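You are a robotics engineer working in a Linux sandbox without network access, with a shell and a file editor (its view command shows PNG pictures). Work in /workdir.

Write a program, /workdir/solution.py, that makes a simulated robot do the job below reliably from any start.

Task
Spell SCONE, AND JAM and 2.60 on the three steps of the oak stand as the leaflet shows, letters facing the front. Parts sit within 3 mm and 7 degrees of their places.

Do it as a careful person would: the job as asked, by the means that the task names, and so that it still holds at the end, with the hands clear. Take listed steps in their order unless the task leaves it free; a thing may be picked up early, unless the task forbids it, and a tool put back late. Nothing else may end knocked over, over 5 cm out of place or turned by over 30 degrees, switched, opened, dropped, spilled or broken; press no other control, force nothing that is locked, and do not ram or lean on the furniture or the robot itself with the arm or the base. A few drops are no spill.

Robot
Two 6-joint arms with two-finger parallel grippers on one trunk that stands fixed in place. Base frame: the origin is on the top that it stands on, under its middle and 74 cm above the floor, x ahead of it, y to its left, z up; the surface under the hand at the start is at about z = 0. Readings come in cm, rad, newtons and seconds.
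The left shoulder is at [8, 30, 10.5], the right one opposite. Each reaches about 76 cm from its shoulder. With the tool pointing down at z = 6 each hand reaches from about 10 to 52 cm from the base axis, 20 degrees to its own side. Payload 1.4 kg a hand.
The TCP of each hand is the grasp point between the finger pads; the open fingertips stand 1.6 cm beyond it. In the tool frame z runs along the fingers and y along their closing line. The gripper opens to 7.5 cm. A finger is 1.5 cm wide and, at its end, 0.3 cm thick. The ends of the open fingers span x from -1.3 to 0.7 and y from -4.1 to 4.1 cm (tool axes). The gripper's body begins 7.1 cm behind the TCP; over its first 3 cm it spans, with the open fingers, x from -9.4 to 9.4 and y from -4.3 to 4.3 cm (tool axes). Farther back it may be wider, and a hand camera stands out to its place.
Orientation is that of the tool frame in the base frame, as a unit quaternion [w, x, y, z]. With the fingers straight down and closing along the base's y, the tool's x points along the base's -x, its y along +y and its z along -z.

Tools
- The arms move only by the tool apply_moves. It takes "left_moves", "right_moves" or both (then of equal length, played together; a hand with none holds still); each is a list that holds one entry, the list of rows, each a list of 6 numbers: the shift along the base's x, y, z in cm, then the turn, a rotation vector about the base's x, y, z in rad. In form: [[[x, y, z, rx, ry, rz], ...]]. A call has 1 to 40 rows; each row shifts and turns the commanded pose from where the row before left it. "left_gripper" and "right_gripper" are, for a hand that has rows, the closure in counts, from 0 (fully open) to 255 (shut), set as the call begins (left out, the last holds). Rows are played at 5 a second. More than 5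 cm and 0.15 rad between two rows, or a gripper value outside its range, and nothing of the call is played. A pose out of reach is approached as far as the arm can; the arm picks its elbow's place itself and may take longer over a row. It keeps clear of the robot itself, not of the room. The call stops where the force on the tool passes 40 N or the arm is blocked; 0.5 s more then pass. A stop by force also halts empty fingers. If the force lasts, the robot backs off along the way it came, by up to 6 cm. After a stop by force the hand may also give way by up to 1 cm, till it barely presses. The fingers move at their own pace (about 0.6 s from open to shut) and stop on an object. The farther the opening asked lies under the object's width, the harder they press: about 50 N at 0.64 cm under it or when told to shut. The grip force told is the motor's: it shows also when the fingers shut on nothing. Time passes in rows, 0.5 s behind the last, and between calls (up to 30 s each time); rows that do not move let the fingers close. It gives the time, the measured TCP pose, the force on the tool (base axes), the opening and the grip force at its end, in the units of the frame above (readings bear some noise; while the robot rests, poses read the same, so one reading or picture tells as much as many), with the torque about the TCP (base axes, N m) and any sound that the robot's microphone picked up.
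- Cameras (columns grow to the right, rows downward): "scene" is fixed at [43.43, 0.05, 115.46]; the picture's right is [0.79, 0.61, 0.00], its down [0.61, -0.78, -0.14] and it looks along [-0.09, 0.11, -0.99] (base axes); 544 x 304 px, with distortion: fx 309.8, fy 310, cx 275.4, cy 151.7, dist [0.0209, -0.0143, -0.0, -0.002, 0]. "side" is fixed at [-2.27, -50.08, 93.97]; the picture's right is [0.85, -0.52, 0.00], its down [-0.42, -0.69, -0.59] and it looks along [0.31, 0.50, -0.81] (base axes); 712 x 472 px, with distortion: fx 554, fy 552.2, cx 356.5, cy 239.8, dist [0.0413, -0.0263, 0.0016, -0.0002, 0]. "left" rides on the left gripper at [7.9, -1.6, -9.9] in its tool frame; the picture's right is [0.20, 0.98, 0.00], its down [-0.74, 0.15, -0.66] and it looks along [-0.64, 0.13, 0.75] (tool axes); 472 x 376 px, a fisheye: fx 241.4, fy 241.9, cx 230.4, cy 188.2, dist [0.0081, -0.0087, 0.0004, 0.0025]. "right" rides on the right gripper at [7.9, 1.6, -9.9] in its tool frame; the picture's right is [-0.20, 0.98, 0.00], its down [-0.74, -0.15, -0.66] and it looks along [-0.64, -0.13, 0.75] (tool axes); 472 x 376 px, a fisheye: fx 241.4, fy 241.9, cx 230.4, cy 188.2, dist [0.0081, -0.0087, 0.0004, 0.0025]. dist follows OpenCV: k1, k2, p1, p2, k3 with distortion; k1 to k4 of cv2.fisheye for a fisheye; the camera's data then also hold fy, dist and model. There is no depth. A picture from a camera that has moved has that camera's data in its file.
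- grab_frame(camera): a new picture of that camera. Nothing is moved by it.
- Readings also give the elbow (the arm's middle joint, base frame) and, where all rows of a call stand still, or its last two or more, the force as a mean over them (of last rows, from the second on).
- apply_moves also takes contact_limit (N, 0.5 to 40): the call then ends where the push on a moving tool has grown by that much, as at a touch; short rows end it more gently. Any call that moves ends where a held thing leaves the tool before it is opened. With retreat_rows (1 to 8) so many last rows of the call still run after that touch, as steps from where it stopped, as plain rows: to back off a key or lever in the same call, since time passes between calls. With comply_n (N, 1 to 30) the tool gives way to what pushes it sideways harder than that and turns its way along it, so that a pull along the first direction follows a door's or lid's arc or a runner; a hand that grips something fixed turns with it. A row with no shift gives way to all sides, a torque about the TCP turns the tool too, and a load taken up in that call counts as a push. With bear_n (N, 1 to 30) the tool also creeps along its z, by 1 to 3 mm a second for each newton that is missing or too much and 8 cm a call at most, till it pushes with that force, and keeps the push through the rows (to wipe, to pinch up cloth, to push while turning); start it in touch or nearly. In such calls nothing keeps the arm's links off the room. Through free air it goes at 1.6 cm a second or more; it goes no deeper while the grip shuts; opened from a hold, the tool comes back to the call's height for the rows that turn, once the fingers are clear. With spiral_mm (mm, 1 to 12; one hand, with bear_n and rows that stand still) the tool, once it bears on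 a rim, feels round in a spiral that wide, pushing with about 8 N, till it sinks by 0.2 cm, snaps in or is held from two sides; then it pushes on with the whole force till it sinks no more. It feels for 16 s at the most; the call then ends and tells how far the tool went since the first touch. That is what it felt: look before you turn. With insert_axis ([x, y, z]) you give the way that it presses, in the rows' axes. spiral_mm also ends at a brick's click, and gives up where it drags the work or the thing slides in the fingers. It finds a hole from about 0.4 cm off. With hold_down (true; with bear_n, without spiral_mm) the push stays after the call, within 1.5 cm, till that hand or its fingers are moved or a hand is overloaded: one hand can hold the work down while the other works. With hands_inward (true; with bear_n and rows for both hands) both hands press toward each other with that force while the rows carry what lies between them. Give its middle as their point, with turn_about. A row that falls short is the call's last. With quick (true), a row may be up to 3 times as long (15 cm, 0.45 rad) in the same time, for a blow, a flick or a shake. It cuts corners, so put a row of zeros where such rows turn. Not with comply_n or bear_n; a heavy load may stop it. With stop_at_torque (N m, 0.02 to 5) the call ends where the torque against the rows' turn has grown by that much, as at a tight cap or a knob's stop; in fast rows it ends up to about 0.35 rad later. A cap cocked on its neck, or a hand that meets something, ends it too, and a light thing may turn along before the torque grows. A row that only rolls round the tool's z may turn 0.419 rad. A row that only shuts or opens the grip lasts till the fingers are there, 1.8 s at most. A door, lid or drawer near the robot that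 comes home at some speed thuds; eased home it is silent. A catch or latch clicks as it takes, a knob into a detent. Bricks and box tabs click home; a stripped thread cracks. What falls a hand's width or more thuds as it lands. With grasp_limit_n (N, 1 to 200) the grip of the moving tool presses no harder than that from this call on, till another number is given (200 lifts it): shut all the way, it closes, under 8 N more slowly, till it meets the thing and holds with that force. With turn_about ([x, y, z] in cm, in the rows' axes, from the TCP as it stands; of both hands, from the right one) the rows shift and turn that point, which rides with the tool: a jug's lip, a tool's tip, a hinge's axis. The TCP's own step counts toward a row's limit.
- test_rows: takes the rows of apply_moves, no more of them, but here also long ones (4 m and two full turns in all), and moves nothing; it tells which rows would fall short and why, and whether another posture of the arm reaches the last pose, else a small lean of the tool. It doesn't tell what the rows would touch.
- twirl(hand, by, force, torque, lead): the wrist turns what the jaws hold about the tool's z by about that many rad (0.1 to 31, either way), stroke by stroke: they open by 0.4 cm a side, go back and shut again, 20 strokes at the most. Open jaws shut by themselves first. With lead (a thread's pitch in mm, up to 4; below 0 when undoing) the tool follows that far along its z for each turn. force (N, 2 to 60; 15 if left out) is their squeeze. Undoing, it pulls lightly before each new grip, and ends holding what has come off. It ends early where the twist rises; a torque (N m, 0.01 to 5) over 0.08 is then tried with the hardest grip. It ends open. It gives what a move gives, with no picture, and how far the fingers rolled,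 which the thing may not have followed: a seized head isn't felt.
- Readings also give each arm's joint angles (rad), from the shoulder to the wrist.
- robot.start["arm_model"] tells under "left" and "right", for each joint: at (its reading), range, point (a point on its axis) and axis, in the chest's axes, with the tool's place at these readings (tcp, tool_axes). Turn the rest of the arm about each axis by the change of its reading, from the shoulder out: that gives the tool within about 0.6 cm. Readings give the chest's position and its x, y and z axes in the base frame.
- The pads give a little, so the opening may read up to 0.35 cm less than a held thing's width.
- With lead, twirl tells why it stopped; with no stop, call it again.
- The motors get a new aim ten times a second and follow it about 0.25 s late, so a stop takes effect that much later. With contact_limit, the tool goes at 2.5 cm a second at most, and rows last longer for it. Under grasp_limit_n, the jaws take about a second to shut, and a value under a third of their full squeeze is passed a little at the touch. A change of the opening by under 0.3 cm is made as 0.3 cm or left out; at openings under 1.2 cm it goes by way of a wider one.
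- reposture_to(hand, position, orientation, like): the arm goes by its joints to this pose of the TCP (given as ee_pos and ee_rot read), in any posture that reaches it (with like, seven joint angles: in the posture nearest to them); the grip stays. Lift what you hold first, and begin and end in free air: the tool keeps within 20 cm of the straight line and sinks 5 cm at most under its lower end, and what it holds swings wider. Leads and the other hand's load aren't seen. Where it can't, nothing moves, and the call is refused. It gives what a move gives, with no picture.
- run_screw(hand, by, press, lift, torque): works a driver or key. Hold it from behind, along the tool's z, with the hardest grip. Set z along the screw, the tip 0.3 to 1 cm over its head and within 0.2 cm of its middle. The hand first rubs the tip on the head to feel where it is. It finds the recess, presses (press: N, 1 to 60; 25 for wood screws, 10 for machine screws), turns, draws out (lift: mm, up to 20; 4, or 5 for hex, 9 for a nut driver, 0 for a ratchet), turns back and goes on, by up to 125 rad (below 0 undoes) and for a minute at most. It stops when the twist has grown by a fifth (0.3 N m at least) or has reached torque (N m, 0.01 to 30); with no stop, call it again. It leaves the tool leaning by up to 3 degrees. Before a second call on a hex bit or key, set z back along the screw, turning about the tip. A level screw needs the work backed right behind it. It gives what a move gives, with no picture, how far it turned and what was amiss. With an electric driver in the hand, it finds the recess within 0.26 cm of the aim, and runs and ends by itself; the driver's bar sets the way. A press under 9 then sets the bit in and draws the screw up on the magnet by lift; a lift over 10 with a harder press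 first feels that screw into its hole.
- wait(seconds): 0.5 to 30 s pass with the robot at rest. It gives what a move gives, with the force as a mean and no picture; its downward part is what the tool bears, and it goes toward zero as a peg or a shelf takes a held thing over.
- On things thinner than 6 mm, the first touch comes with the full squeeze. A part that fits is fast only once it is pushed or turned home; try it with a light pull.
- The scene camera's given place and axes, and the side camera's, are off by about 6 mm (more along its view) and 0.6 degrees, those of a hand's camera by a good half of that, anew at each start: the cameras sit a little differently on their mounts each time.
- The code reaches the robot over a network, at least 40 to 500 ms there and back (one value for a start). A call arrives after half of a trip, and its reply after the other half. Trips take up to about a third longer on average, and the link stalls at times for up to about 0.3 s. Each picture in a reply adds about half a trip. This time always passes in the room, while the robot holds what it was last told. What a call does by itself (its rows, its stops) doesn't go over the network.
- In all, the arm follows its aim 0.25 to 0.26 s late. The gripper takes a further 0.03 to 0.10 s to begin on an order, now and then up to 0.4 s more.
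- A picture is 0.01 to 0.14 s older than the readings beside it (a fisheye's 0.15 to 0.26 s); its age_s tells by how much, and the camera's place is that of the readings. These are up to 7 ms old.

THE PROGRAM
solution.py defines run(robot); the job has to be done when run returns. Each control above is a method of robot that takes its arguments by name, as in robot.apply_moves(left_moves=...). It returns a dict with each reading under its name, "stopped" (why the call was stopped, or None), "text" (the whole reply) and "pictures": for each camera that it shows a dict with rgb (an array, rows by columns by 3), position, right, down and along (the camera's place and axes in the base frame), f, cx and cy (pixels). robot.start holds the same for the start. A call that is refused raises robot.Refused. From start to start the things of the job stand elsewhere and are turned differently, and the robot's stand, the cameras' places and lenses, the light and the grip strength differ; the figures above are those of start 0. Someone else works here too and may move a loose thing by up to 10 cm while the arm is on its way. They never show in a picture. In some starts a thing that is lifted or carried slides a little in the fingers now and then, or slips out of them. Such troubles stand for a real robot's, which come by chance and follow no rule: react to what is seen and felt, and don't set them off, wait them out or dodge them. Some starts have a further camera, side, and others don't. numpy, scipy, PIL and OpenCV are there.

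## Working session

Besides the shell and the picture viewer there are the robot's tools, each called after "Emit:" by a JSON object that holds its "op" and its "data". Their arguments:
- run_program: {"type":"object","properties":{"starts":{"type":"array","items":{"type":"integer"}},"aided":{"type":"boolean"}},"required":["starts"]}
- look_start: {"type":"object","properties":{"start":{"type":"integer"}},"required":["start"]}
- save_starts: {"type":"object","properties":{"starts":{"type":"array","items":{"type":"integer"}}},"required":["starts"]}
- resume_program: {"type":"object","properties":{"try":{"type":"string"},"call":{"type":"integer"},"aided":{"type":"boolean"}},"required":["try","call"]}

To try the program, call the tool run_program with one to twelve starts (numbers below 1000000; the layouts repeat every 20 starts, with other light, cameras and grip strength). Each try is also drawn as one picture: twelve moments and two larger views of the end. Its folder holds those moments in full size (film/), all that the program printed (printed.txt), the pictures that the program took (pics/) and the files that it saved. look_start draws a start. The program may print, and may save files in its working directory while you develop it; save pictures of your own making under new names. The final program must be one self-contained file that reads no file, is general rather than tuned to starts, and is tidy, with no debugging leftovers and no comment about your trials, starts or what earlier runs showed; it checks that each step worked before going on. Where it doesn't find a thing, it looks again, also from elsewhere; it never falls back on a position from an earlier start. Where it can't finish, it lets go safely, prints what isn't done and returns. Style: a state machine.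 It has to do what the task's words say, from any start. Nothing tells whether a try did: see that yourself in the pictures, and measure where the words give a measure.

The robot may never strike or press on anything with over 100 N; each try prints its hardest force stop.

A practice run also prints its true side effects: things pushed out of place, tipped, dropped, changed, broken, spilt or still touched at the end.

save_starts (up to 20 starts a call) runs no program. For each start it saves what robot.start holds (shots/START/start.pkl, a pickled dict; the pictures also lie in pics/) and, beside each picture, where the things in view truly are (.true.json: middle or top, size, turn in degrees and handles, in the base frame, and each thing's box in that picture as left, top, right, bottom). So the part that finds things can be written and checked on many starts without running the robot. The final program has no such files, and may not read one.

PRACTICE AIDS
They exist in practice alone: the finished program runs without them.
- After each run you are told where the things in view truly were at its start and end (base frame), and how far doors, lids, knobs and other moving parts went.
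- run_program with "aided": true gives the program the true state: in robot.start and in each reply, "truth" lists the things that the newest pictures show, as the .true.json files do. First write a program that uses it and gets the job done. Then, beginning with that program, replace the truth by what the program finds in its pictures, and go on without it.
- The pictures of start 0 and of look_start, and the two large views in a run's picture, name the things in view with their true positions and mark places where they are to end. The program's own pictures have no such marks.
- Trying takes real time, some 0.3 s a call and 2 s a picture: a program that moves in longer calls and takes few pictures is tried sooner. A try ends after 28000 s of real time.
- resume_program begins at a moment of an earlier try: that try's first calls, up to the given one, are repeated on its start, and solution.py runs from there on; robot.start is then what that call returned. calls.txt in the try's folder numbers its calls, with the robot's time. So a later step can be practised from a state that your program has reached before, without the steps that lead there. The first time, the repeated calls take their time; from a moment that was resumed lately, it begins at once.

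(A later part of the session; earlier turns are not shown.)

```bash
cd /workdir; cat src/a_geometry.py src/b_shapes.py
```

```text
"""Spell SCONE / AND JAM / 2.60 on the oak letter stand.

The stand, the tile board and the tiles are found by fitting wire models of them to the edges in
the pictures. Every look through a hand's camera also calibrates that arm. A tile is taken by its
faces, carried along a planned path, lined up over its slot by sight and eased in. A tile that no
arm can bring over in one go changes hands in a spare slot. `Job` is the state machine.

Lengths are in cm and angles in rad; a pose is a 4 x 4 matrix.
"""
import base64
import contextlib
import itertools
import zlib
from collections import Counter, namedtuple

import cv2
import numpy as np
from scipy.optimize import linear_sum_assignment
from scipy.spatial.transform import Rotation

DEGREE = np.pi / 180
UP = np.array([0.0, 0.0, 1.0])
RANDOM = np.random.default_rng(0)


# ---------------------------------------------------------------------------------------- poses

def shift(x=0.0, y=0.0, z=0.0):
    pose = np.eye(4)
    pose[:3, 3] = x, y, z
    return pose


def twist(vector):
    """The pose (or poses) of a rotation vector followed by a shift."""
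    vector = np.asarray(vector, float)
    pose = np.zeros(vector.shape[:-1] + (4, 4))
    pose[..., :3, :3] = Rotation.from_rotvec(vector[..., :3]).as_matrix()
    pose[..., :3, 3] = vector[..., 3:]
    pose[..., 3, 3] = 1
    return pose


def untwist(pose):
    return np.r_[Rotation.from_matrix(pose[:3, :3]).as_rotvec(), pose[:3, 3]]


def turn(axis, angle):
    """The turn (or turns) about the x, y or z axis."""
    return twist(np.multiply.outer(angle, np.eye(6)["xyz".index(axis)]))


def planar(x, y, yaw, z=0.0):
    return shift(x, y, z) @ turn("z", yaw)


def heading(pose):
    return np.arctan2(pose[1, 0], pose[0, 0])


def inverse(pose):
    return np.linalg.inv(pose)


def apply(pose, points):
    return np.asarray(points, float) @ np.swapaxes(pose[..., :3, :3], -1, -2) + (
        pose[:3, 3] if pose.ndim == 2 else pose[:, None, :3, 3])


def step_between(start, end):
    """The row of apply_moves that leads from one pose to the other."""
    return np.r_[end[:3, 3] - start[:3, 3], untwist(end @ inverse(start))[:3]]


def row_size(row):
    return max(np.linalg.norm(row[:3]), 28 * np.linalg.norm(row[3:]))


def unit(vectors):
    return vectors / (np.linalg.norm(vectors, axis=-1, keepdims=True) + 1e-12)


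def slopes(function, x, step=1e-4):
    """A function's value at x and its Jacobian."""
    value = function(x)
    return value, np.stack([(function(x + step * e) - value) / step for e in np.eye(len(x))], -1)


# ----------------------------------------------------------------------------------- kinematics

SIDES = (1, -1)     # left, right
UPPER_ARM, FOREARM, WRIST, WRIST_MOTOR, FOREARM_BEND = 26.4, 25.23, 7.4, 5.0, 1.8109
WRIST_TO_TCP = np.array([4.4, 0.0, 16.63])
JOINT_MIN = np.array([-2.58, -1.536, 0.4, -1.536, 0.035, -2.059])
JOINT_MAX = np.array([3.02, 2.059, 3.054, 1.536, 3.107, 2.059])
JOINT_LEVER = np.array([50.0, 45.0, 40.0, 28.0, 21.0, 13.0])
DOWN = np.diag([-1.0, 1.0, -1.0, 1.0])


def arm_foot(side):
    return np.array([6.0, 30.0 * side, 10.5])


def forward(side, joints):
    """The tool's pose, and the places of shoulder, elbow, two wrist joints and wrist motor."""
    q = np.moveaxis(np.asarray(joints, float), -1, 0)
    swing, bend, pitch = -side * q[0], FOREARM_BEND - q[1] - q[2], q[1] + q[2] + q[3] - np.pi
    out = np.cumsum([2.0 + 0 * swing, UPPER_ARM * np.sin(q[1]), FOREARM * np.cos(bend),
                     -WRIST * np.sin(pitch), WRIST_MOTOR * np.cos(pitch)], 0)
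    up = np.cumsum([0 * swing, UPPER_ARM * np.cos(q[1]), FOREARM * np.sin(bend),
                    -WRIST * np.cos(pitch), -WRIST_MOTOR * np.sin(pitch)], 0)
    chain = np.stack([out * np.cos(swing), out * np.sin(swing), up], -1) + arm_foot(side)
    tool = (turn("z", swing) @ turn("y", pitch) @ turn("x", side * (q[4] - np.pi / 2))
            @ turn("z", side * q[5]) @ DOWN)
    tool[..., :3, 3] = chain[3] + tool[..., :3, :3] @ WRIST_TO_TCP
    return tool, chain


def backward(side, tool):
    """The joint angles of a tool pose (or poses); the elbow is straight where it is too far."""
    wrist = tool[..., :3, 3] - tool[..., :3, :3] @ WRIST_TO_TCP - arm_foot(side)
    swing = np.arctan2(wrist[..., 1], wrist[..., 0])
    m = turn("z", -swing) @ tool @ DOWN
    pitch = np.arctan2(m[..., 0, 2], m[..., 2, 2])
    out = np.hypot(wrist[..., 0], wrist[..., 1]) - 2.0 + WRIST * np.sin(pitch)
    up = wrist[..., 2] + WRIST * np.cos(pitch)
    reach, rise = np.hypot(out, up), np.arctan2(up, out)
    upper, lower = (np.arccos(np.clip((a * a + reach * reach - b * b) / (2 * a * reach), -1, 1))
                    for a, b in ((UPPER_ARM, FOREARM), (FOREARM, UPPER_ARM)))
    shoulder = np.pi / 2 - rise - upper
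    elbow = FOREARM_BEND - shoulder - rise + lower
    return np.stack([-side * swing, shoulder, elbow, pitch + np.pi - shoulder - elbow,
                     np.pi / 2 - side * np.arcsin(np.clip(m[..., 1, 2], -1, 1)),
                     side * np.arctan2(m[..., 1, 0], m[..., 1, 1])], -1)


def joint_room(joints):
    """How far the nearest joint is from its stop."""
    return np.minimum(joints - JOINT_MIN, JOINT_MAX - joints).min(-1)


def span(joints, others):
    """Roughly how far the hand travels between two postures."""
    return np.linalg.norm((joints - others) * JOINT_LEVER, axis=-1)
# --------------------------------------------------------------------------------------- shapes

FAR_AWAY = 200.0


class Boxes:
    """Solid boxes, each given by two corners, that lie square in one frame."""

    def __init__(self, corners, frame=np.eye(4), grow=0.0):
        corners = np.array(corners, float).reshape(-1, 2, 3)
        self.low, self.high = corners.min(1) - grow, corners.max(1) + grow
        self.into_frame = inverse(frame)

    def distance(self, points, horizon):
        """The distances of a table of points from the boxes (below zero inside), up to a horizon."""
        points = np.float32(np.tensordot(self.into_frame[:3, :3], points, (1, 2)))
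        result, least, most = np.full(points.shape[1:], horizon), points.min(2), points.max(2)
        for low, high in np.float32([self.low, self.high] - self.into_frame[:3, 3]).swapaxes(0, 1):
            near = ((most.T > low - horizon) & (least.T < high + horizon)).all(1)
            gaps = np.abs(points[:, near].T - (low + high) / 2) - (high - low) / 2
            outside = np.sqrt(np.square(np.maximum(gaps.T, 0)).sum(0))
            result[near] = np.minimum(result[near], outside + np.minimum(gaps.T.max(0), 0))
        return result

    def depth(self, eye, rays, skin=0.03):
        """After how many of its lengths each ray from the eye meets a box."""
        eye, rays = apply(self.into_frame, eye), self.into_frame[:3, :3] @ rays.T + 1e-9
        depth = np.full(rays.shape[1], FAR_AWAY)
        for low, high in zip(self.low + skin - eye, self.high - skin - eye):
            first, second = low[:, None] / rays, high[:, None] / rays
            enter, leave = np.minimum(first, second).max(0), np.maximum(first, second).min(0)
            np.minimum(depth, enter, out=depth, where=(enter < leave) & (leave > 0))
        return depth


def distance_to(solids, points, horizon=8.0):
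    """The distances of a table of points from the nearest solid or the table top."""
    return np.min([points[..., 2], *(solid.distance(points, horizon) for solid in solids)], 0)


def in_sight(points, eye, solids):
    return np.all([solid.depth(eye, points - eye) > 1 for solid in solids], 0)


# A wire model is an array of edge samples; each holds a point, the edge's direction and, where
# it is known, the direction of the edge's darker side.

def line(start, end, spacing=0.8, dark=(0, 0, 0), trim=0.15):
    start, way = np.array(start, float), np.subtract(end, start).astype(float)
    length = np.linalg.norm(way) - 2 * trim
    count = max(1, round(length / spacing))
    along = trim + length * (np.arange(count) + 0.5) / count
    return np.array([[start + a * unit(way), unit(way), dark] for a in along])


def box_wire(low, high, spacing=(0.8, 0.8, 0.8)):
    corners = itertools.product(*zip(low, high))
    return np.vstack([line(a, b, np.dot(spacing, np.not_equal(a, b)))
                      for a, b in itertools.combinations(corners, 2) if np.not_equal(a, b).sum() == 1])


def moved(wire, pose):
    wire = wire @ pose[:3, :3].T
    wire[:, 0] += pose[:3, 3]
    return wire


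# A tile's frame lies in the middle of its foot: x along the line of text, y to its back, z up.
TILE_WIDTH, TILE_THICKNESS, TILE_HEIGHT = 3.2, 0.8, 5.6
TILE_BOX = np.array([[-TILE_WIDTH / 2, -TILE_THICKNESS / 2, 0],
                     [TILE_WIDTH / 2, TILE_THICKNESS / 2, TILE_HEIGHT]])
TILE_SIZE, TILE_MIDDLE = TILE_BOX[1] - TILE_BOX[0], shift(z=TILE_HEIGHT / 2)
TILE_WIRE = box_wire(*TILE_BOX, (0.5, 0.3, 0.5))
FINE_TILE_WIRE = box_wire(*TILE_BOX, (0.3, 0.05, 0.25))
FINE_TILE_WIRE[FINE_TILE_WIRE[:, 0, 2] == 0, 0] *= (0.92, 0.92, 1)      # its foot tapers
TILE_POINTS = np.array(list(itertools.product(*TILE_BOX.T[:2], np.linspace(0, TILE_HEIGHT, 5))))

# The frames of stand and board lie in the middle of their feet, with the same axes as a tile's.
SLOT_LENGTH, SLOT_WIDTH, SLOT_PITCH = 3.35, 0.92, 3.8
SLOT_DEPTH = {"stand": 1.4, "board": 1.17}
STAND_HALF, STAND_BACK = 14.5, 8.3
STEPS = [(-8.3, 2.6), (-3.1, 6.4), (2.1, 10.2), (7.3, 19.6)]    # front and top; last: back board
STAND_BOXES = [[(-STAND_HALF, y, 0), (STAND_HALF, STAND_BACK, z)] for y, z in STEPS]
SIGN_BOX = [(-13.5, STEPS[3][0] - 0.1, 15.12), (13.5, STEPS[3][0], 19.15)]
TABLE_BOX = [(-60, -42, -1), (60, 36, 0)]       # about so, from the board
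MAT = np.array([42.0, 15.0, 1.0])
RACKS = [(x, y) for x in (-29.0, 29.0) for y in (8.5, 0.0, -8.5)]
RACK_TOP = MAT[2] + SLOT_DEPTH["board"]
RACK_BOXES = [[(x - 9.5, y - 1.3, MAT[2]), (x + 9.5, y + 1.3, RACK_TOP)] for x, y in RACKS]
FOOT_HEIGHT = {"board": 0.0, "stand": MAT[2]}


class Slot(namedtuple("Slot", "owner x y z")):
    """The middle of a slot's floor, in its owner's frame."""

    sure = True

    @property
    def pose(self):
        return shift(self.x, self.y, self.z)


class Spot:
    """The pose of a tile that lies loose; `sure` tells that its head and face are known."""

    owner = "board"

    def __init__(self, pose, sure=True):
        self.pose, self.sure = pose, sure


STEP_SLOTS = [[Slot("stand", k * SLOT_PITCH, y + 2.6, z - SLOT_DEPTH["stand"])
               for k in range(-3, 4)] for y, z in STEPS[:3]]
RACK_SLOTS = [Slot("board", x + k * 6.2, y, MAT[2]) for x, y in RACKS for k in (-1, 0, 1)]

# The leaflet's lines in its order, from the top step down; the tile "2" bears the point as well.
LINES = [" SCONE ", "AND JAM", "  260  "]
GOALS = {slot: glyph for text, slots in zip(LINES, STEP_SLOTS[::-1])
         for glyph, slot in zip(text, slots) if glyph != " "}


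def mouth_wire(slot):
    x, y, z = slot.x, slot.y, slot.z + SLOT_DEPTH[slot.owner]
    a, b = SLOT_LENGTH / 2, SLOT_WIDTH / 2
    lines = [line((x - a, y + s * b, z), (x + a, y + s * b, z), 0.8, (0, -s, 0)) for s in (-1, 1)]
    return np.vstack(lines + [line((x + s * a, y - b, z), (x + s * a, y + b, z), 0.25, (-s, 0, 0), 0.2)
                              for s in (-1, 1)])


def stand_wire():
    lines = [mouth_wire(slot) for slot in itertools.chain(*STEP_SLOTS)]
    outline, level = [], 0.0
    for y, z in STEPS:
        outline += [(y, level), (y, z)]
        level = z
    outline += [(STAND_BACK, level), (STAND_BACK, 0.0)]
    for before, corner in zip(np.roll(outline, 1, 0), outline):
        lines.append(line((-STAND_HALF, *corner), (STAND_HALF, *corner), 1.2))
        lines += [line((x, *before), (x, *corner)) for x in (-STAND_HALF, STAND_HALF)]
    (left, _, low), (right, y, high) = SIGN_BOX
    sign = [(left, y, low), (right, y, low), (right, y, high), (left, y, high)]
    return np.vstack(lines + [line(a, b, 1.0) for a, b in zip(np.roll(sign, 1, 0), sign)])


def board_wire():
    x, y, z = MAT
    rim = [line((2 - x, s * y, z), (x - 2, s * y, z), 1.5) for s in (-1, 1)]
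    rim += [line((s * x, 2 - y, z), (s * x, y - 2, z), 1.5) for s in (-1, 1)]
    return np.vstack(rim + [box_wire(*box) for box in RACK_BOXES])


WIRES = {"stand": stand_wire(), "board": board_wire()}
MAT_BOX = [(-MAT[0], -MAT[1], 0), MAT]
SOLIDS = {"stand": STAND_BOXES, "board": [*RACK_BOXES, MAT_BOX]}

# A finger in tool axes: at each z, the x of its slanting back edge and its thickness.
FINGER = np.array([(1.55, -0.42, 0.28), (0.5, -1.38, 0.48), (-1.1, -2.54, 0.76),
                   (-2.0, -3.19, 1.12), (-3.5, -4.3, 1.75), (-4.9, -9.4, 2.34), (-6.3, -9.4, 2.34)])
FINGER_FRONT, FULL_GAP = 0.6, 7.5
PAD = np.array([0.0, 0.0, 1.1])     # the middle of the fingertips' pads


def finger_sections(spacing):
    zs = np.arange(FINGER[0, 0], FINGER[-1, 0], -spacing)
    return zip(zs, *(np.interp(-zs, -FINGER[:, 0], FINGER[:, k]) for k in (1, 2)))


def finger_wire(gap):
    lines = []
    for s in (-1, 1):
        outer = [(FINGER_FRONT, s * (gap / 2 + t), z) for z, _, t in FINGER[:6]]
        back = [(x, s * gap / 2, z) for z, x, _ in FINGER[:5]]
        lines += [line(a, b, 0.25, (0, -s, 0), 0.05) for a, b in itertools.pairwise(outer)]
        lines += [line(a, b, 0.35, (1, 0, 0), 0.05) for a, b in itertools.pairwise(back)]
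        tip = [(FINGER_FRONT, s * (gap / 2 + t), FINGER[0, 0]) for t in (-0.03, 0.12)]
        lines.append(line(*tip, 0.04, (0, 0, -1), 0.0))
    return np.vstack(lines)


def hand_boxes(gap):
    """What the hand hides from its own camera."""
    boxes = [[(back, s * gap / 2, z), (FINGER_FRONT, s * (gap / 2 + thickness), z + 0.7)]
             for z, back, thickness in list(finger_sections(0.7))[1:] for s in (-1, 1)]
    return boxes + [[(-9.4, -4.3 - gap / 3, -14.0), (0.8, 4.3 + gap / 3, -6.1)]]


def hand_points(side, gap):
    """Points on the skin of the fingers, the gripper, its motor and its camera, in tool axes."""
    points = []
    for z, back, thickness in finger_sections(0.45):
        for s in (-1, 1):
            points += [(x, s * (gap / 2 + thickness), z)
                       for x in np.linspace(back, FINGER_FRONT, 2 + int(-back / 2.5))]
            points += [(x, s * gap / 2, z) for x in (back, FINGER_FRONT) if z > -2]
    points += [(x, y * half, z) for half, z in ((3.7, -6.3), (4.3, -7.1), (4.3, -8.6))
               for x in np.linspace(-9.4, 0.8, 5) for y in np.linspace(-1, 1, 7)]
    points += [(-4.4 + 3.3 * np.cos(a), 3.3 * np.sin(a), z)
               for z in (-10.5, -13.0) for a in np.arange(8) * np.pi / 4]
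    camera = [(7.3, -10.9), (8.7, -9.5), (10.1, -10.9), (8.7, -12.3), (5.0, -11.0), (2.5, -11.3)]
    return np.array(points + [(x, y - 1.8 * side, z) for x, z in camera for y in (-1.1, 0, 1.1)])


def arm_boxes(side, joints):
    tool, chain = forward(side, joints)
    nodes = [arm_foot(side) * (1, 1, 0), *chain, apply(tool, (0, 0, -9)), apply(tool, (0, 0, -4))]
    return [(p - 5.5, p + 5.5) for a, b in itertools.pairwise(nodes) for p in np.linspace(a, b, 4)]


ROBOT_FEET = [[(-30, -5, 0), (4.5, 5, 80)], *([(2, y - 11, 0), (10, y + 11, 1)] for y in (-30, 30))]
# The leaflet leans somewhere in this box behind the board's left half.
LEAFLET_BOX, LEAFLET_ON_BOARD = [(-62, 0, -12), (8, 25, 42)], shift(y=16.0) @ turn("x", -25 * DEGREE)
```

```bash
cd /workdir; cat src/c_vision.py src/d_world.py src/d_xloose.py; cut -c1-160 src/c_wglyphs.py | head -50
```

```text
# --------------------------------------------------------------------------------------- vision

EDGE_NOISE = 0.6    # px
NUDGES = 1e-4 * np.vstack([np.zeros(6), np.eye(6)])


def spread(*deviations):
    return np.diag(np.square(deviations))


class Fit(namedtuple("Fit", "twist information support count")):
    """The twist that lays a wire on a picture's edges, and how many samples then lie on one."""

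    @property
    def share(self):
        return self.support / (self.count + 10)


class Picture:
    def __init__(self, data):
        self.lens = data
        self.fisheye = data.get("model") == "fisheye"
        self.focal = np.array([data["f"], data.get("fy", data["f"])])
        self.centre = np.array([data["cx"], data["cy"]])
        self.dist = np.r_[data.get("dist", []), np.zeros(5)]
        self.pose = shift(*data["position"])
        axes = np.stack([data["right"], data["down"], data["along"]], 1)
        self.pose[:3, :3] = Rotation.from_matrix(axes).as_matrix()
        self.placed = False     # whether its pose has been checked against what it shows
        self.image = cv2.GaussianBlur(np.asarray(data["rgb"], np.float32), (0, 0), 0.6)

    @property
    def eye(self):
        return self.pose[:3, 3]

    def pixels(self, points):
        x, y, z = np.moveaxis(apply(inverse(self.pose), points), -1, 0)
        k = self.dist
        if self.fisheye:
            r = np.hypot(x, y) + 1e-12
            angle = np.arctan2(r, z)
            scale = angle / r * np.polyval([k[3], k[2], k[1], k[0], 1], np.minimum(angle, 1.5) ** 2)
            u, v = x * scale, y * scale
        else:
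            x, y = x / np.maximum(z, 1e-3), y / np.maximum(z, 1e-3)
            r2 = np.minimum(x * x + y * y, 2.0)
            scale = np.polyval([k[4], k[1], k[0], 1], r2)
            u = x * scale + 2 * k[2] * x * y + k[3] * (r2 + 2 * x * x)
            v = y * scale + 2 * k[3] * x * y + k[2] * (r2 + 2 * y * y)
        return np.stack([u, v], -1) * self.focal + self.centre

    def rays(self):
        """The direction of each of a fisheye's pixels, row by row."""
        flat = (np.indices(self.image.shape[:2])[::-1].reshape(2, -1).T - self.centre) / self.focal
        angles = np.linspace(0, 1.5, 200)
        angle = np.interp(np.hypot(*flat.T), angles * np.polyval([*self.dist[3::-1], 1], angles ** 2),
                          angles)
        return np.c_[np.sin(angle)[:, None] * unit(flat), np.cos(angle)] @ self.pose[:3, :3].T

    def shows(self, pixels):
        size = np.array(self.image.shape[1::-1])
        inside = ((pixels > 3) & (pixels < size - 4)).all(-1)
        if self.fisheye:
            inside &= np.linalg.norm((pixels - self.centre) / self.focal, axis=-1) < 1.0
        return inside

    def sample(self, pixels, layer=None):
        """The image (or a layer of its size) at a table of pixels."""
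        pixels = np.clip(pixels, -1e4, 1e4).astype(np.float32)
        return cv2.remap(self.image if layer is None else layer, pixels[..., 0], pixels[..., 1],
                         cv2.INTER_CUBIC, borderMode=cv2.BORDER_REPLICATE)

    def visible(self, wire, solids):
        wire = wire[self.shows(self.pixels(wire[:, 0]))]
        return wire[in_sight(wire[:, 0], self.eye, solids)]

    def find_edges(self, wire, reach):
        """For each sample: its pixel, its normal, the way to the best edge and that edge's weight."""
        at = self.pixels(wire[:, 0])
        along = unit(self.pixels(wire[:, 0] + 0.02 * wire[:, 1]) - at)
        normal = along[:, ::-1] * (-1, 1)
        dark = np.sign(((self.pixels(wire[:, 0] + 0.02 * wire[:, 2]) - at) * normal).sum(1))
        dark = (dark * wire[:, 2].any(1))[:, None]
        ways = np.arange(-reach - 1, reach + 1.01, 0.5)
        across = at[:, None] + ways[:, None] * normal[:, None]
        profile = sum(self.sample(across + s * along[:, None]) for s in (-1.5, 0, 1.5)) / 3
        change = profile[:, 2:] - profile[:, :-2]
        slope = np.where(dark, -dark * change.sum(2) / 3 ** 0.5, np.linalg.norm(change, axis=2))
        before, here, after = slope[:, :-2], slope[:, 1:-1], slope[:, 2:]
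        ways = ways[2:-2]
        contrast = here / (profile[:, 2:-2].mean(2) + 40) * ((here >= before) & (here > after))
        merit = np.minimum(contrast, 0.25) * np.exp(-(ways / reach) ** 2)
        best = np.arange(len(at)), merit.argmax(1)
        bend = np.minimum(before[best] - 2 * here[best] + after[best], -1e-6)
        way = ways[best[1]] + np.clip(0.25 * (before[best] - after[best]) / bend, -0.5, 0.5)
        return at, normal, way, np.clip((contrast[best] - 0.04) / 0.12, 0, 1) * self.shows(at)

    def fit(self, wire, frame, covariance, reaches, start):
        """Move a wire onto the edges by a twist in `frame` that has the given prior covariance."""
        local, x, prior = moved(wire, inverse(frame)), np.array(start, float), inverse(covariance)
        for reach in reaches:
            _, normal, way, weight = self.find_edges(moved(local, frame @ twist(x)), reach)
            across = (self.pixels(apply(frame @ twist(x + NUDGES), local[:, 0])) * normal).sum(2)
            jacobian, step = (across[1:] - across[0]).T / NUDGES.max(), np.zeros(6)
            for _ in range(4):
                trust = weight / (1 + ((way - jacobian @ step) / (0.3 * reach)) ** 2) ** 1.5
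                pull = jacobian.T * trust / EDGE_NOISE ** 2
                step = np.linalg.solve(pull @ jacobian + prior, pull @ way - prior @ x)
            x += step
        support = weight @ np.exp(-0.5 * ((way - jacobian @ step) / 0.7) ** 2)
        return Fit(x, pull @ jacobian, support - 0.25 * x @ prior @ x, len(wire))

    def match(self, wire, frame, covariance, tries=1, reach=6):
        """The best fit of the wire from several first guesses."""
        if len(wire) < 8:
            return Fit(np.zeros(6), np.zeros((6, 6)), 0.0, len(wire))
        sparse = wire[::1 + len(wire) // 450]
        narrowing = np.round(np.geomspace(reach, 2, 5) * 2) / 2
        guesses = RANDOM.multivariate_normal(np.zeros(6), covariance, tries)
        guesses[0] = 0
        best = max((self.fit(sparse, frame, covariance, narrowing, guess) for guess in guesses),
                   key=lambda fit: fit.support)
        return self.fit(wire, frame, covariance, (2, 1.5, 1.5), best.twist)

    def colour_layer(self, name):
        """From -1 to 1: how much each pixel looks like the oak stand or like the green board."""
        red, green, blue = np.moveaxis(cv2.GaussianBlur(self.image, (0, 0), 0.8) + 4, -1, 0)
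        table = self.pixels(list(itertools.product(range(0, 14, 2), range(-20, 21, 2), [0])))
        bright = green / np.percentile(self.sample(table[None], green), 60)
        dark = np.clip((0.8 - bright) / 0.08, -1, 1)
        redness = (red - green) / (red + green)
        if name == "stand":
            return np.minimum(np.clip((redness - 0.035) / 0.03, -1, 1), dark)
        wooden = np.minimum(-dark, np.clip((0.87 - blue / green) / 0.05, -1, 1))
        return np.clip(-redness / 0.025, 0, 1) * (dark > 0) - np.maximum(wooden, 0)


def colour_probes(name):
    """Points that have a thing's colour and points that don't, in its own frame."""
    half = np.array([STAND_HALF, STAND_BACK]) if name == "stand" else MAT[:2]
    grid = np.array(list(itertools.product(np.linspace(-1, 1, 13), np.linspace(-1, 1, 7))))
    inner, outer = grid * (half - 1.2), grid[np.abs(grid).max(1) == 1] * (half + 2.0)
    off = np.c_[outer, np.zeros(len(outer))]
    if name == "stand":
        on = np.c_[inner, [max(z for front, z in STEPS if front < y) for y in inner[:, 1]]]
        on = np.vstack([on] + [[(x, y, z) for x in np.linspace(-13, 13, 7)] for y, z in
                               [(STEPS[3][0], 13), (STAND_BACK, 4), (STAND_BACK, 11),
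                                (STAND_BACK, 18)]])
    else:
        on = [(s * x, y, MAT[2]) for s in (-1, 1) for x in (17.5, 22, 27, 32, 37, 40.7)
              for y in (-13, -8.5, -4.2, 0, 4.2, 8.5, 13) if abs(x - 29) > 9 or y % 8.5]
        off = np.vstack([off, [(x + d, y, RACK_TOP) for x, y in RACKS
                               for d in (-8.7, -3.1, 3.1, 8.7)]])
    return np.vstack([on, off]), np.r_[np.full(len(on), 1 / len(on)),
                                       np.full(len(off), -0.7 / len(off))]


def colour_guesses(picture, name, count):
    """The poses on the table that best match a thing's colours."""
    points, weights = colour_probes(name)
    places = np.array(list(itertools.product(np.arange(15, 56, 1.2), np.arange(-27, 28, 1.2),
                                             [FOOT_HEIGHT[name]])))
    yaws = np.arange(-180, 180, 7.5) if name == "stand" else np.arange(-126, -53, 2.5)
    layer, guesses = picture.colour_layer(name), []
    for yaw in yaws * DEGREE:
        middle = planar(35, 0, yaw, FOOT_HEIGHT[name])
        seen = in_sight(apply(middle, points), picture.eye, [Boxes(SOLIDS[name], middle)])
        pixels = picture.pixels(places[:, None] + apply(turn("z", yaw), points[seen]))
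        scores = (picture.sample(pixels, layer) * picture.shows(pixels)) @ weights[seen]
        x, y, z = places[scores.argmax()]
        guesses.append((scores.max(), planar(x, y, yaw, z)))
    return [pose for _, pose in sorted(guesses, key=lambda guess: -guess[0])[:count]]


def locate(picture, name, others=()):
    """The pose of the stand or the board in a picture from afar, and the share of edges found."""
    def refine(pose, tries):
        wire = picture.visible(moved(WIRES[name], pose), [Boxes(SOLIDS[name], pose), *others])
        fit = picture.match(wire, pose, spread(0.006, 0.006, 0.05, 1.2, 1.2, 0.3), tries, reach=4)
        pose = pose @ twist(fit.twist)
        return planar(*pose[:2, 3], heading(pose), FOOT_HEIGHT[name]), fit.support / (fit.count + 60)

    guesses = colour_guesses(picture, name, 10 if name == "stand" else 3)
    if name == "stand":
        guesses += [pose @ turn("z", np.pi) for pose in guesses[:3]]
    found = sorted((refine(pose, 4) for pose in guesses), key=lambda result: -result[1])
    return max((refine(pose, 8) for pose, _ in found[:3]), key=lambda result: result[1])


# ---------------------------------------------------------------------------------------- world

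Tile = namedtuple("Tile", "glyph turned")       # turned: it faces its owner's back
Stop = namedtuple("Stop", "place turned")
GOOD_SHARE = 0.42


class World:
    """Where the tiles are, and a Kalman filter over what the pictures tell of all else.

    Its state holds each arm's lasting joint errors, a passing share of them that fades as the arm
    moves on, the board's place on the table and the stand's place on the board.
    """

    LASTING = {1: slice(0, 6), -1: slice(6, 12)}
    PASSING = {1: slice(12, 18), -1: slice(18, 24)}
    PLACE = {"board": slice(24, 27), "stand": slice(27, 30)}
    PASSING_ERROR = 0.006

    def __init__(self):
        self.state = np.zeros(30)
        self.covariance = spread(*[0.03] * 12, *[self.PASSING_ERROR] * 12, *[1.0] * 6)
        self.last_joints = {1: np.zeros(6), -1: np.zeros(6)}
        self.tiles = {}     # by slot or spot
        self.hazards = []   # boxes in which a tile that has gone astray may be
        self.located = False

    def put(self, name, pose, distance, angle):
        """Start a thing's place afresh; the stand's is given on the board."""
        part = self.PLACE[name]
        self.state[part] = *pose[:2, 3], heading(pose)
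        self.covariance[part] = self.covariance[:, part] = 0
        self.covariance[part, part] = spread(distance, distance, angle)

    def frame(self, name, state=None):
        state = self.state if state is None else state
        board = planar(*state[self.PLACE["board"]])
        return board if name == "board" else board @ planar(*state[self.PLACE[name]], MAT[2])

    def joint_error(self, side, state=None):
        state = self.state if state is None else state
        return state[self.LASTING[side]] + state[self.PASSING[side]]

    def seat(self, place, turned=False):
        """The pose of a tile in a slot or at a spot."""
        return self.frame(place.owner) @ place.pose @ turn("z", np.pi * turned)

    def over(self, stop, height, lean=0.0):
        """The pose of a tile whose foot is so high over a slot's mouth, leaning about that."""
        return (self.seat(*stop) @ shift(z=SLOT_DEPTH[stop.place.owner]) @ turn("x", lean)
                @ shift(z=height))

    def clutter(self, without=None):
        """The tiles, the leaflet and the robot's own feet."""
        solids = [Boxes(ROBOT_FEET), Boxes(LEAFLET_BOX, self.frame("board") @ LEAFLET_ON_BOARD)]
        places = [place for place in self.tiles if place != without]
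        solids += [Boxes(TILE_BOX, self.seat(place)) for place in places if isinstance(place, Spot)]
        for name in SOLIDS:
            tiles = [TILE_BOX + place[1:] for place in places
                     if isinstance(place, Slot) and place.owner == name]
            solids += [Boxes(tiles, self.frame(name))] if tiles else []
        return solids

    def solids(self, without=None):
        if not self.located:
            return [Boxes(ROBOT_FEET)]
        return [*(Boxes(SOLIDS[name], self.frame(name)) for name in SOLIDS), *self.clutter(without)]

    def ground(self):
        """Points all over the table and what stands on it, where a loose tile could be."""
        grid = apply(self.frame("board"), list(itertools.product(range(-54, 55, 3), range(-33, 25, 3), [0])))
        sky = np.array([35.0, 0.0, 1000.0])
        depth = np.min([solid.depth(sky, grid - sky) for solid in self.solids()], 0).clip(max=1)
        points = sky + (grid - sky) * depth[:, None] + 0.6 * UP
        return points[distance_to(self.clutter(), points[None])[0] > 0.7]

    def wire(self, name):
        tiles = [moved(FINE_TILE_WIRE if isinstance(place, Spot) else TILE_WIRE, place.pose)
                 for place in self.tiles if place.owner == name == "board"]
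        return moved(np.vstack([WIRES[name], *tiles]), self.frame(name))

    def note_motion(self, side, joints):
        """Let an arm's passing error fade by the way it has gone since its last picture."""
        keep = np.ones(30)
        keep[self.PASSING[side]] = np.exp(-0.02 - span(joints, self.last_joints[side]) / 25)
        self.state *= keep
        self.covariance *= np.outer(keep, keep)
        self.covariance += np.diag((1 - keep ** 2) * self.PASSING_ERROR ** 2)
        self.last_joints[side] = joints

    def register(self, picture, camera, name, in_the_way):
        """Learn from a thing's edges in a hand's picture; `camera` gives its pose for a state."""
        picture.pose, expected = camera(self.state), self.frame(name)
        wire = picture.visible(self.wire(name), self.solids() + in_the_way)
        if len(wire) < 40:
            return 0.0
        middle = shift(*np.median(wire[:, 0], 0))

        def seeming_twist(state):
            return untwist(inverse(middle) @ picture.pose @ inverse(camera(state))
                           @ self.frame(name, state) @ inverse(expected) @ middle)

        _, jacobian = slopes(seeming_twist, self.state)
        doubt = jacobian @ self.covariance @ jacobian.T + spread(*[3e-4] * 3, *[3e-3] * 3)
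        blur = picture.focal[0] * np.trace(doubt[3:, 3:]) ** 0.5 / np.linalg.norm(
            middle[:3, 3] - picture.eye)
        fit = picture.match(wire, middle, doubt, int(min(3 + blur ** 2 / 6, 90)),
                            np.clip(blur / 2, 5, 12))
        if fit.share < GOOD_SHARE + 0.1:
            fit = max(fit, picture.match(wire, middle, 4 * doubt, 30, 8), key=lambda f: f.support)
        note(f"   {name} n={fit.count} share={fit.share:.2f} blur={blur:.1f}", fit.twist)  # dbg
        if fit.share >= GOOD_SHARE:
            link = self.covariance @ jacobian.T
            for _ in range(3):
                self.state += link @ np.linalg.solve(doubt, fit.twist - seeming_twist(self.state))
            noise = inverse(fit.information + 1e-3 * np.eye(6)) + spread(*[1e-3] * 3, *[0.02] * 3)
            self.covariance -= link @ np.linalg.solve(doubt + noise, link.T)
            picture.pose = camera(self.state)
        return fit.share


# ---------------------------------------------------------------------------------- loose tiles

def tile_skin(spacing):
    """Points on a tile's six sides about its middle, and their normals times their areas."""
    points, normals = [], []
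    for axis, sign in itertools.product(range(3), (-1, 1)):
        counts = np.where(np.arange(3) == axis, 1, np.ceil(TILE_SIZE / spacing))
        grid = np.array(list(itertools.product(*[(np.arange(n) + 0.5) / n - 0.5 for n in counts])))
        normal = sign * np.eye(3)[axis]
        points += list((grid + normal / 2) * TILE_SIZE)
        normals += [normal * TILE_SIZE.prod() / TILE_SIZE[axis] / len(grid)] * len(grid)
    return np.array(points), np.array(normals)


COARSE_SKIN, FINE_SKIN = tile_skin(0.8), tile_skin(0.3)
# How a tile can lie: on its foot, its long edges, its face and its back.
RESTING = np.array([np.eye(4), *turn("y", np.radians([90, -90])), *turn("x", np.radians([90, -90]))])
COMPASS = turn("z", np.arange(8) * np.pi / 4)[:, :3, 0]
LEVELS = MAT[2] + np.array([0, SLOT_DEPTH["board"], *(z for _, z in STEPS)])
LOOKALIKES = np.array([np.eye(4), *(turn(axis, np.pi) for axis in "xyz")])


class View:
    """A hand's picture, and in it what has a tile's colour but isn't any of the known things."""

    def __init__(self, picture, world, in_the_way):
        self.picture, self.world, self.in_the_way = picture, world, in_the_way
        board, stand = world.frame("board"), world.frame("stand")
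        solids = [Boxes([TABLE_BOX, *RACK_BOXES], board), Boxes(MAT_BOX, board),
                  Boxes(STAND_BOXES, stand), Boxes(SIGN_BOX, stand), *world.clutter(), *in_the_way]
        self.rays, shape = picture.rays(), picture.image.shape[:2]
        depths = np.array([solid.depth(picture.eye, self.rays) for solid in solids])
        self.depth = depths.min(0).reshape(shape).astype(np.float32)
        behind = np.where(self.depth < FAR_AWAY, depths.argmin(0).reshape(shape), len(solids))
        wood, mat, unknown = behind == 0, behind == 1, behind > 2

        colours = np.log(picture.image + 3)
        colours -= np.median(colours[mat] if mat.any() else colours[0], 0)
        red, green, blue = np.moveaxis(colours, -1, 0)
        red, blue = red - green, blue - green
        unlike_wood = np.where(wood, 5.2 - 8 * red + 14.3 * blue - 3.75 * green, 1)
        unlike_oak = np.minimum(0.27 - red - 0.75 * blue, 0.42 - red) / 0.04
        likeness = np.minimum.reduce([unlike_wood, unlike_oak, (red - 0.12) / 0.05]).clip(-1, 1)
        likeness = np.minimum(likeness, np.clip((green + 1.1) / 0.4, 0, 1)).astype(np.float32)
        for operation, size in ((cv2.MORPH_OPEN, 3), (cv2.MORPH_CLOSE, 5)):
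            likeness = cv2.morphologyEx(likeness, operation, np.ones((size, size)))
        likeness[unknown] = 0
        self.likeness = likeness * (mat.sum() > 300)
        self.on_board = inverse(board) @ picture.pose
        self.layers = cv2.merge([cv2.GaussianBlur(self.likeness, (0, 0), 1.5), self.depth])

    def refresh(self):
        """Follow what later pictures have told of the board's place."""
        change = self.world.frame("board") @ self.on_board @ inverse(self.picture.pose)
        self.picture.pose = change @ self.picture.pose
        for solid in self.in_the_way:
            solid.into_frame = solid.into_frame @ inverse(change)

    def sees(self, points):
        """Which of the points are in plain sight and near enough."""
        distance, pixels = np.linalg.norm(points - self.picture.eye, axis=1), self.picture.pixels(points)
        depth = self.picture.sample(pixels[None], self.depth)[0]
        return self.picture.shows(pixels) & (distance < np.minimum(depth, 38))

    def glyph_scores(self, pose, place=None):
        return glyph_scores(self.picture, pose, self.world.solids(place) + self.in_the_way)

    def blobs(self):
        """The places of the patches that are large enough to be a tile's."""
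        count, labels = cv2.connectedComponents(
            cv2.morphologyEx(np.uint8(self.likeness > 0.3), cv2.MORPH_OPEN, np.ones((5, 5))))
        places = []
        for label in range(1, count):
            inside = np.flatnonzero(labels == label)
            depth = np.percentile(self.depth.flat[inside], 30)
            if len(inside) * (depth / self.picture.focal[0]) ** 2 > 1.5:
                places.append(self.picture.eye + (depth - 0.8) * self.rays[inside].mean(0))
        return places

    def cover(self, middles, skin):
        """For tiles at these poses: their area in sight, and how much of it is for or against them."""
        points, normals = apply(middles, skin[0]), skin[1] @ np.swapaxes(middles[:, :3, :3], 1, 2)
        way = self.picture.eye - points
        distance, pixels = np.linalg.norm(way, axis=2), self.picture.pixels(points)
        likeness, depth = np.moveaxis(self.picture.sample(pixels, self.layers), -1, 0)
        area = np.maximum((way * normals).sum(2), 0) * 17 ** 2 / distance ** 3
        area *= self.picture.shows(pixels) & (distance < depth + 0.3)
        return area.sum(1), (area * likeness).sum(1)


def resting(orientations, x, y, level):
    """The poses of tiles' middles, so turned, whose lowest corners are at that level."""
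    middles = np.array(orientations)
    middles[..., 0, 3], middles[..., 1, 3] = x, y
    middles[..., 2, 3] = level + np.abs(middles[..., 2, :3]) @ TILE_SIZE / 2
    return middles


def fit_loose_tile(views, place, solids, flush):
    """The pose of a tile's middle near a place that best fills the views' patches, and its merit.

    With `flush`, the tile lies square on a level top; else it may lean in any way.
    """
    def merits(middles, skin):
        points = apply(middles, np.vstack([COARSE_SKIN[0], TILE_POINTS - TILE_MIDDLE[:3, 3]]))
        gaps = distance_to(solids, points, 2.0)
        halves = (points - middles[:, None, :3, 3]) @ COMPASS.T > 0
        unsupported = np.where(halves, gaps[..., None], 2.0).min(1).max(1)
        flaws = np.maximum(unsupported - 0.1, 0) - np.minimum(gaps.min(1), 0)
        return sum(view.cover(middles, skin)[1] - 5 * flaws for view in views)

    def jolts(count, size):
        sizes = np.array([0.25, 0.25, 0.25, 0.6, 0.6, 0.6]) * ((0, 0, 1, 1, 1, 0) if flush else 1)
        return twist(size * sizes * RANDOM.normal(size=(count, 6)) * (RANDOM.random((count, 6)) < 0.7))

    count, levels = 4000, LEVELS[(LEVELS > place[2] - 6.5) & (LEVELS < place[2] + 2)]
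    poses = resting(turn("z", RANDOM.uniform(0, 2 * np.pi, count)) @ jolts(count, 1.5)
                    @ RANDOM.choice(RESTING, count), *RANDOM.normal(place[:2], 1.2, (count, 2)).T,
                    RANDOM.choice([0, *levels], count))
    for size in np.geomspace(1.0, 0.04, 16):
        scores = merits(poses, COARSE_SKIN if size > 0.25 else FINE_SKIN)
        poses = poses[np.argsort(-scores)[:int(5 + 150 * size ** 2)]]
        parents = RANDOM.choice(poses, int(150 + 1500 * size))
        children = jolts(len(parents), size)
        children[:, :3, :3] = children[:, :3, :3] @ parents[:, :3, :3]
        children[:, :3, 3] += parents[:, :3, 3]
        poses = np.vstack([poses, children])
    return poses[0], scores.max()


def find_tile(views, place, world):
    """The pose of the unknown tile near a place (None if there is none), and the slot it is in."""
    for view in views:
        view.refresh()
    flush, leaning = (fit_loose_tile(views, place, world.solids(), flush) for flush in (True, False))
    options = [(leaning[1], leaning[0], None), (flush[1] / 0.96, flush[0], None)]
    for slot in itertools.chain(RACK_SLOTS, *STEP_SLOTS):
        middle = world.seat(slot) @ TILE_MIDDLE
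        if slot not in world.tiles and np.linalg.norm(middle[:3, 3] - place) < 5:
            merit = sum(view.cover(middle[None], FINE_SKIN)[1].item() for view in views)
            options.append((merit / 0.88, middle, slot))
    note("   options", np.array([o[0] for o in options]))  # dbg
    _, middle, slot = max(options, key=lambda option: option[0])
    area, merit = np.sum([view.cover(middle[None], FINE_SKIN) for view in views], 0)[:, 0]
    note("   find", area, merit, slot, middle[:3, 3], middle[2, :3])  # dbg
    return (middle if merit > max(0.3 * area, 4) else None), slot


def read_tile(views, middle, likely):
    """The glyph on the tile whose middle has this pose, and its true pose; None if none is read."""
    readings = [(0.75, None, middle @ inverse(TILE_MIDDLE))]
    for view, pose in itertools.product(views, middle @ LOOKALIKES @ inverse(TILE_MIDDLE)):
        view.refresh()
        scores = view.glyph_scores(pose)
        if scores is not None:
            scores[GLYPHS.index(likely)] += 0.08
            readings.append((scores.max(), GLYPHS[scores.argmax()], pose))
    note("   readings", [(round(float(r[0]), 2), r[1]) for r in readings[1:]])  # dbg
    return max(readings, key=lambda reading: reading[0])[1:]


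# --------------------------------------------------------------------------------------- glyphs

TILE_SET = "AACDEJMNNORST02456"
GLYPHS = "".join(dict.fromkeys(TILE_SET))
FACE = np.array([[(x, -TILE_THICKNESS / 2, z) for x in np.linspace(-1.4, 1.4, 17)]
                 for z in np.linspace(5.2, 1.7, 19)])
# The tiles' typeface: for each glyph, how much ink (0 to 7) there is at the points of FACE.
TYPEFACE = np.frombuffer(zlib.decompress(base64.b64decode("""
eNrNWMmW4yAMtDb4/z8ebYBEJ+np13MYH+KkgrEpVFLJz/P6IML2G2QIVADHHG0IzTmoXTHn5HqFAXUS0inaJDQHjzKJTiEk
k6Hc1ABZ14BNodMO1CE2Clh/DAUJ9IgpBhOPyQh+2BQIaJMEQP4fcl6DyCL6DUlPituhZNg/ekrADlhfXxMIxMyFRNBnGOM8
uq1e/MEWwMaFLmBRZKsHJ+UCxjVCH6QDbRMuYKxLOqCTYruEY2cgKPQH24CSzEi5GCfN9kDX5zsVrLKMIU76k8Qrj+icP8n8
Od6EoB1QHt0PoRqCzIVT29vY0ANwwA2AbwEcm7d/BeiDTQ9lCLEIaSRPMnpSCzJmRqViJL5a3lxh8HG4wyD1E4WPBaGG4QH0
FnaXBtwjvkbM8y3QdAB2lyH4HrCtox22TyPrI5DhZGefwyJkHUqqiV82RZQR0zh0WTp1R8ufhBwsdn5VAPg/APJiRG4lZNZZ
QEaJZeUKmIwNWDLFFoSRLzUKT8RppkwCI/yCxU9CxsyCi2G9ReQJPa/KIUsUrZTIBkzpEawbsGtwlEsM8NMGNGGdmsMWg2TL
KcAUtgISGTZqh/5dAKNDBZJlSs/s5WYlQ6saloEiOzq9DjBEPfG6qaVEv2tlQ4ta1uqiHCKwpUf0sqIf8eVdFEY51hF754f4
EuTI1p5I71qELTegQzqgeeoCfG0tW+iKC2BsjQoI+mW1nMgF+HbtKmaADQlAgyaydgKwANupE5QKJIMZgxSnGoihZ/hckaFa
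Gs+FWO2H7+aRlzy7Esajc4QW1kRvAP0W4G+BdkmUaFdueq2syGl7nPHtgzwZWkERLrUXWzn5i4qsF6j0C73uacbgmn+YdooJ
8lwVxeXI/jwASGVdt5nKHBYrUq1Tug0qeVBVV62kTae7VUcoY8UMgWu8XBMuJ0v0k1JGp9qFDebg7Gt8rqiDp9TgTdyHigxW
gUq5BU9DxSjjdI97EnukFrmM4kPHCEUChVNOocX1Mt9CN9IMe5jnjZiOLIw2ZWqIFyv7OWj7wme7mrVTYR2XL8woRO6uxll8
E4ZvhIzM3dVYupmzuBpl2H629Y6dgA7w3AD8EoAfACcdTqwB48Cq1v5xgOTFFbILsmnbGayFeLcnbyyNZVC6erFRWrzstJqQ
scnUlf2U2rAB+CHADcB7BL6eA0u6SDkHiZ6DON1i7062MZQ7CnF76071WwpROxy+m9liWW2jzStw0bWOL/EQKa7IB0X6Wr01
uI0w1l1J1bYBNLr2saZK8AkGl1t4Z+q5w9b+QNQOd9a2RD1cYG6kPfIwROyA9euu4DxCzCcSET5U5KenQhPUGHK9VOjNxrgA
mhcwrv7GMvrV8AjWDsa2AesI64g8N66qP71nmnPVuWhES9Y2/ZElT4uoI0FzNItCY97uYuZm4GlYxIfh8dZkLyB4vWOI03tf
COwNzdlOylxIJez82SvAWBtrBXpWQ2MEob/aaWWekpLSimtfTrOkVHesJcfq4p4W3NFUFT2EkEeVum6Vc5TpMRo809E6vHhm
gxesMosw1eyYwdhW9KWgtFzo/rXlQu8DpNZbNGJ728XnmtAonnt6dKhdrU7J3n4drfPMNwClrLmnm9C6vWIN4i4lH/hzlBYv
OinKt2wQ3topTFMDqfYhp422dzeSLd5600X56gb+AOC8KnA=
""")), np.uint8).reshape(len(GLYPHS), -1)


def pattern(ink):
    return unit(ink - ink.mean(-1, keepdims=True))


def glyph_scores(picture, pose, solids):
    """How well each glyph matches the face of a tile at this pose; None if it can't be seen."""
    probes = apply(pose, FACE[::3, ::4].reshape(-1, 3))
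    pixels = picture.pixels(probes)
    facing = unit(picture.eye - probes.mean(0)) @ -pose[:3, 1]
    if facing < 0.25 or not (picture.shows(pixels) & in_sight(probes, picture.eye, solids)).all():
        return None
    offsets = np.array(list(itertools.product(np.linspace(-0.15, 0.15, 5), [0], (-0.2, 0, 0.2))))
    faces = picture.pixels(apply(pose, FACE.reshape(-1, 3) + offsets[:, None]))
    return (pattern(-picture.sample(faces).mean(2)) @ pattern(TYPEFACE.astype(float)).T).max(0)
```

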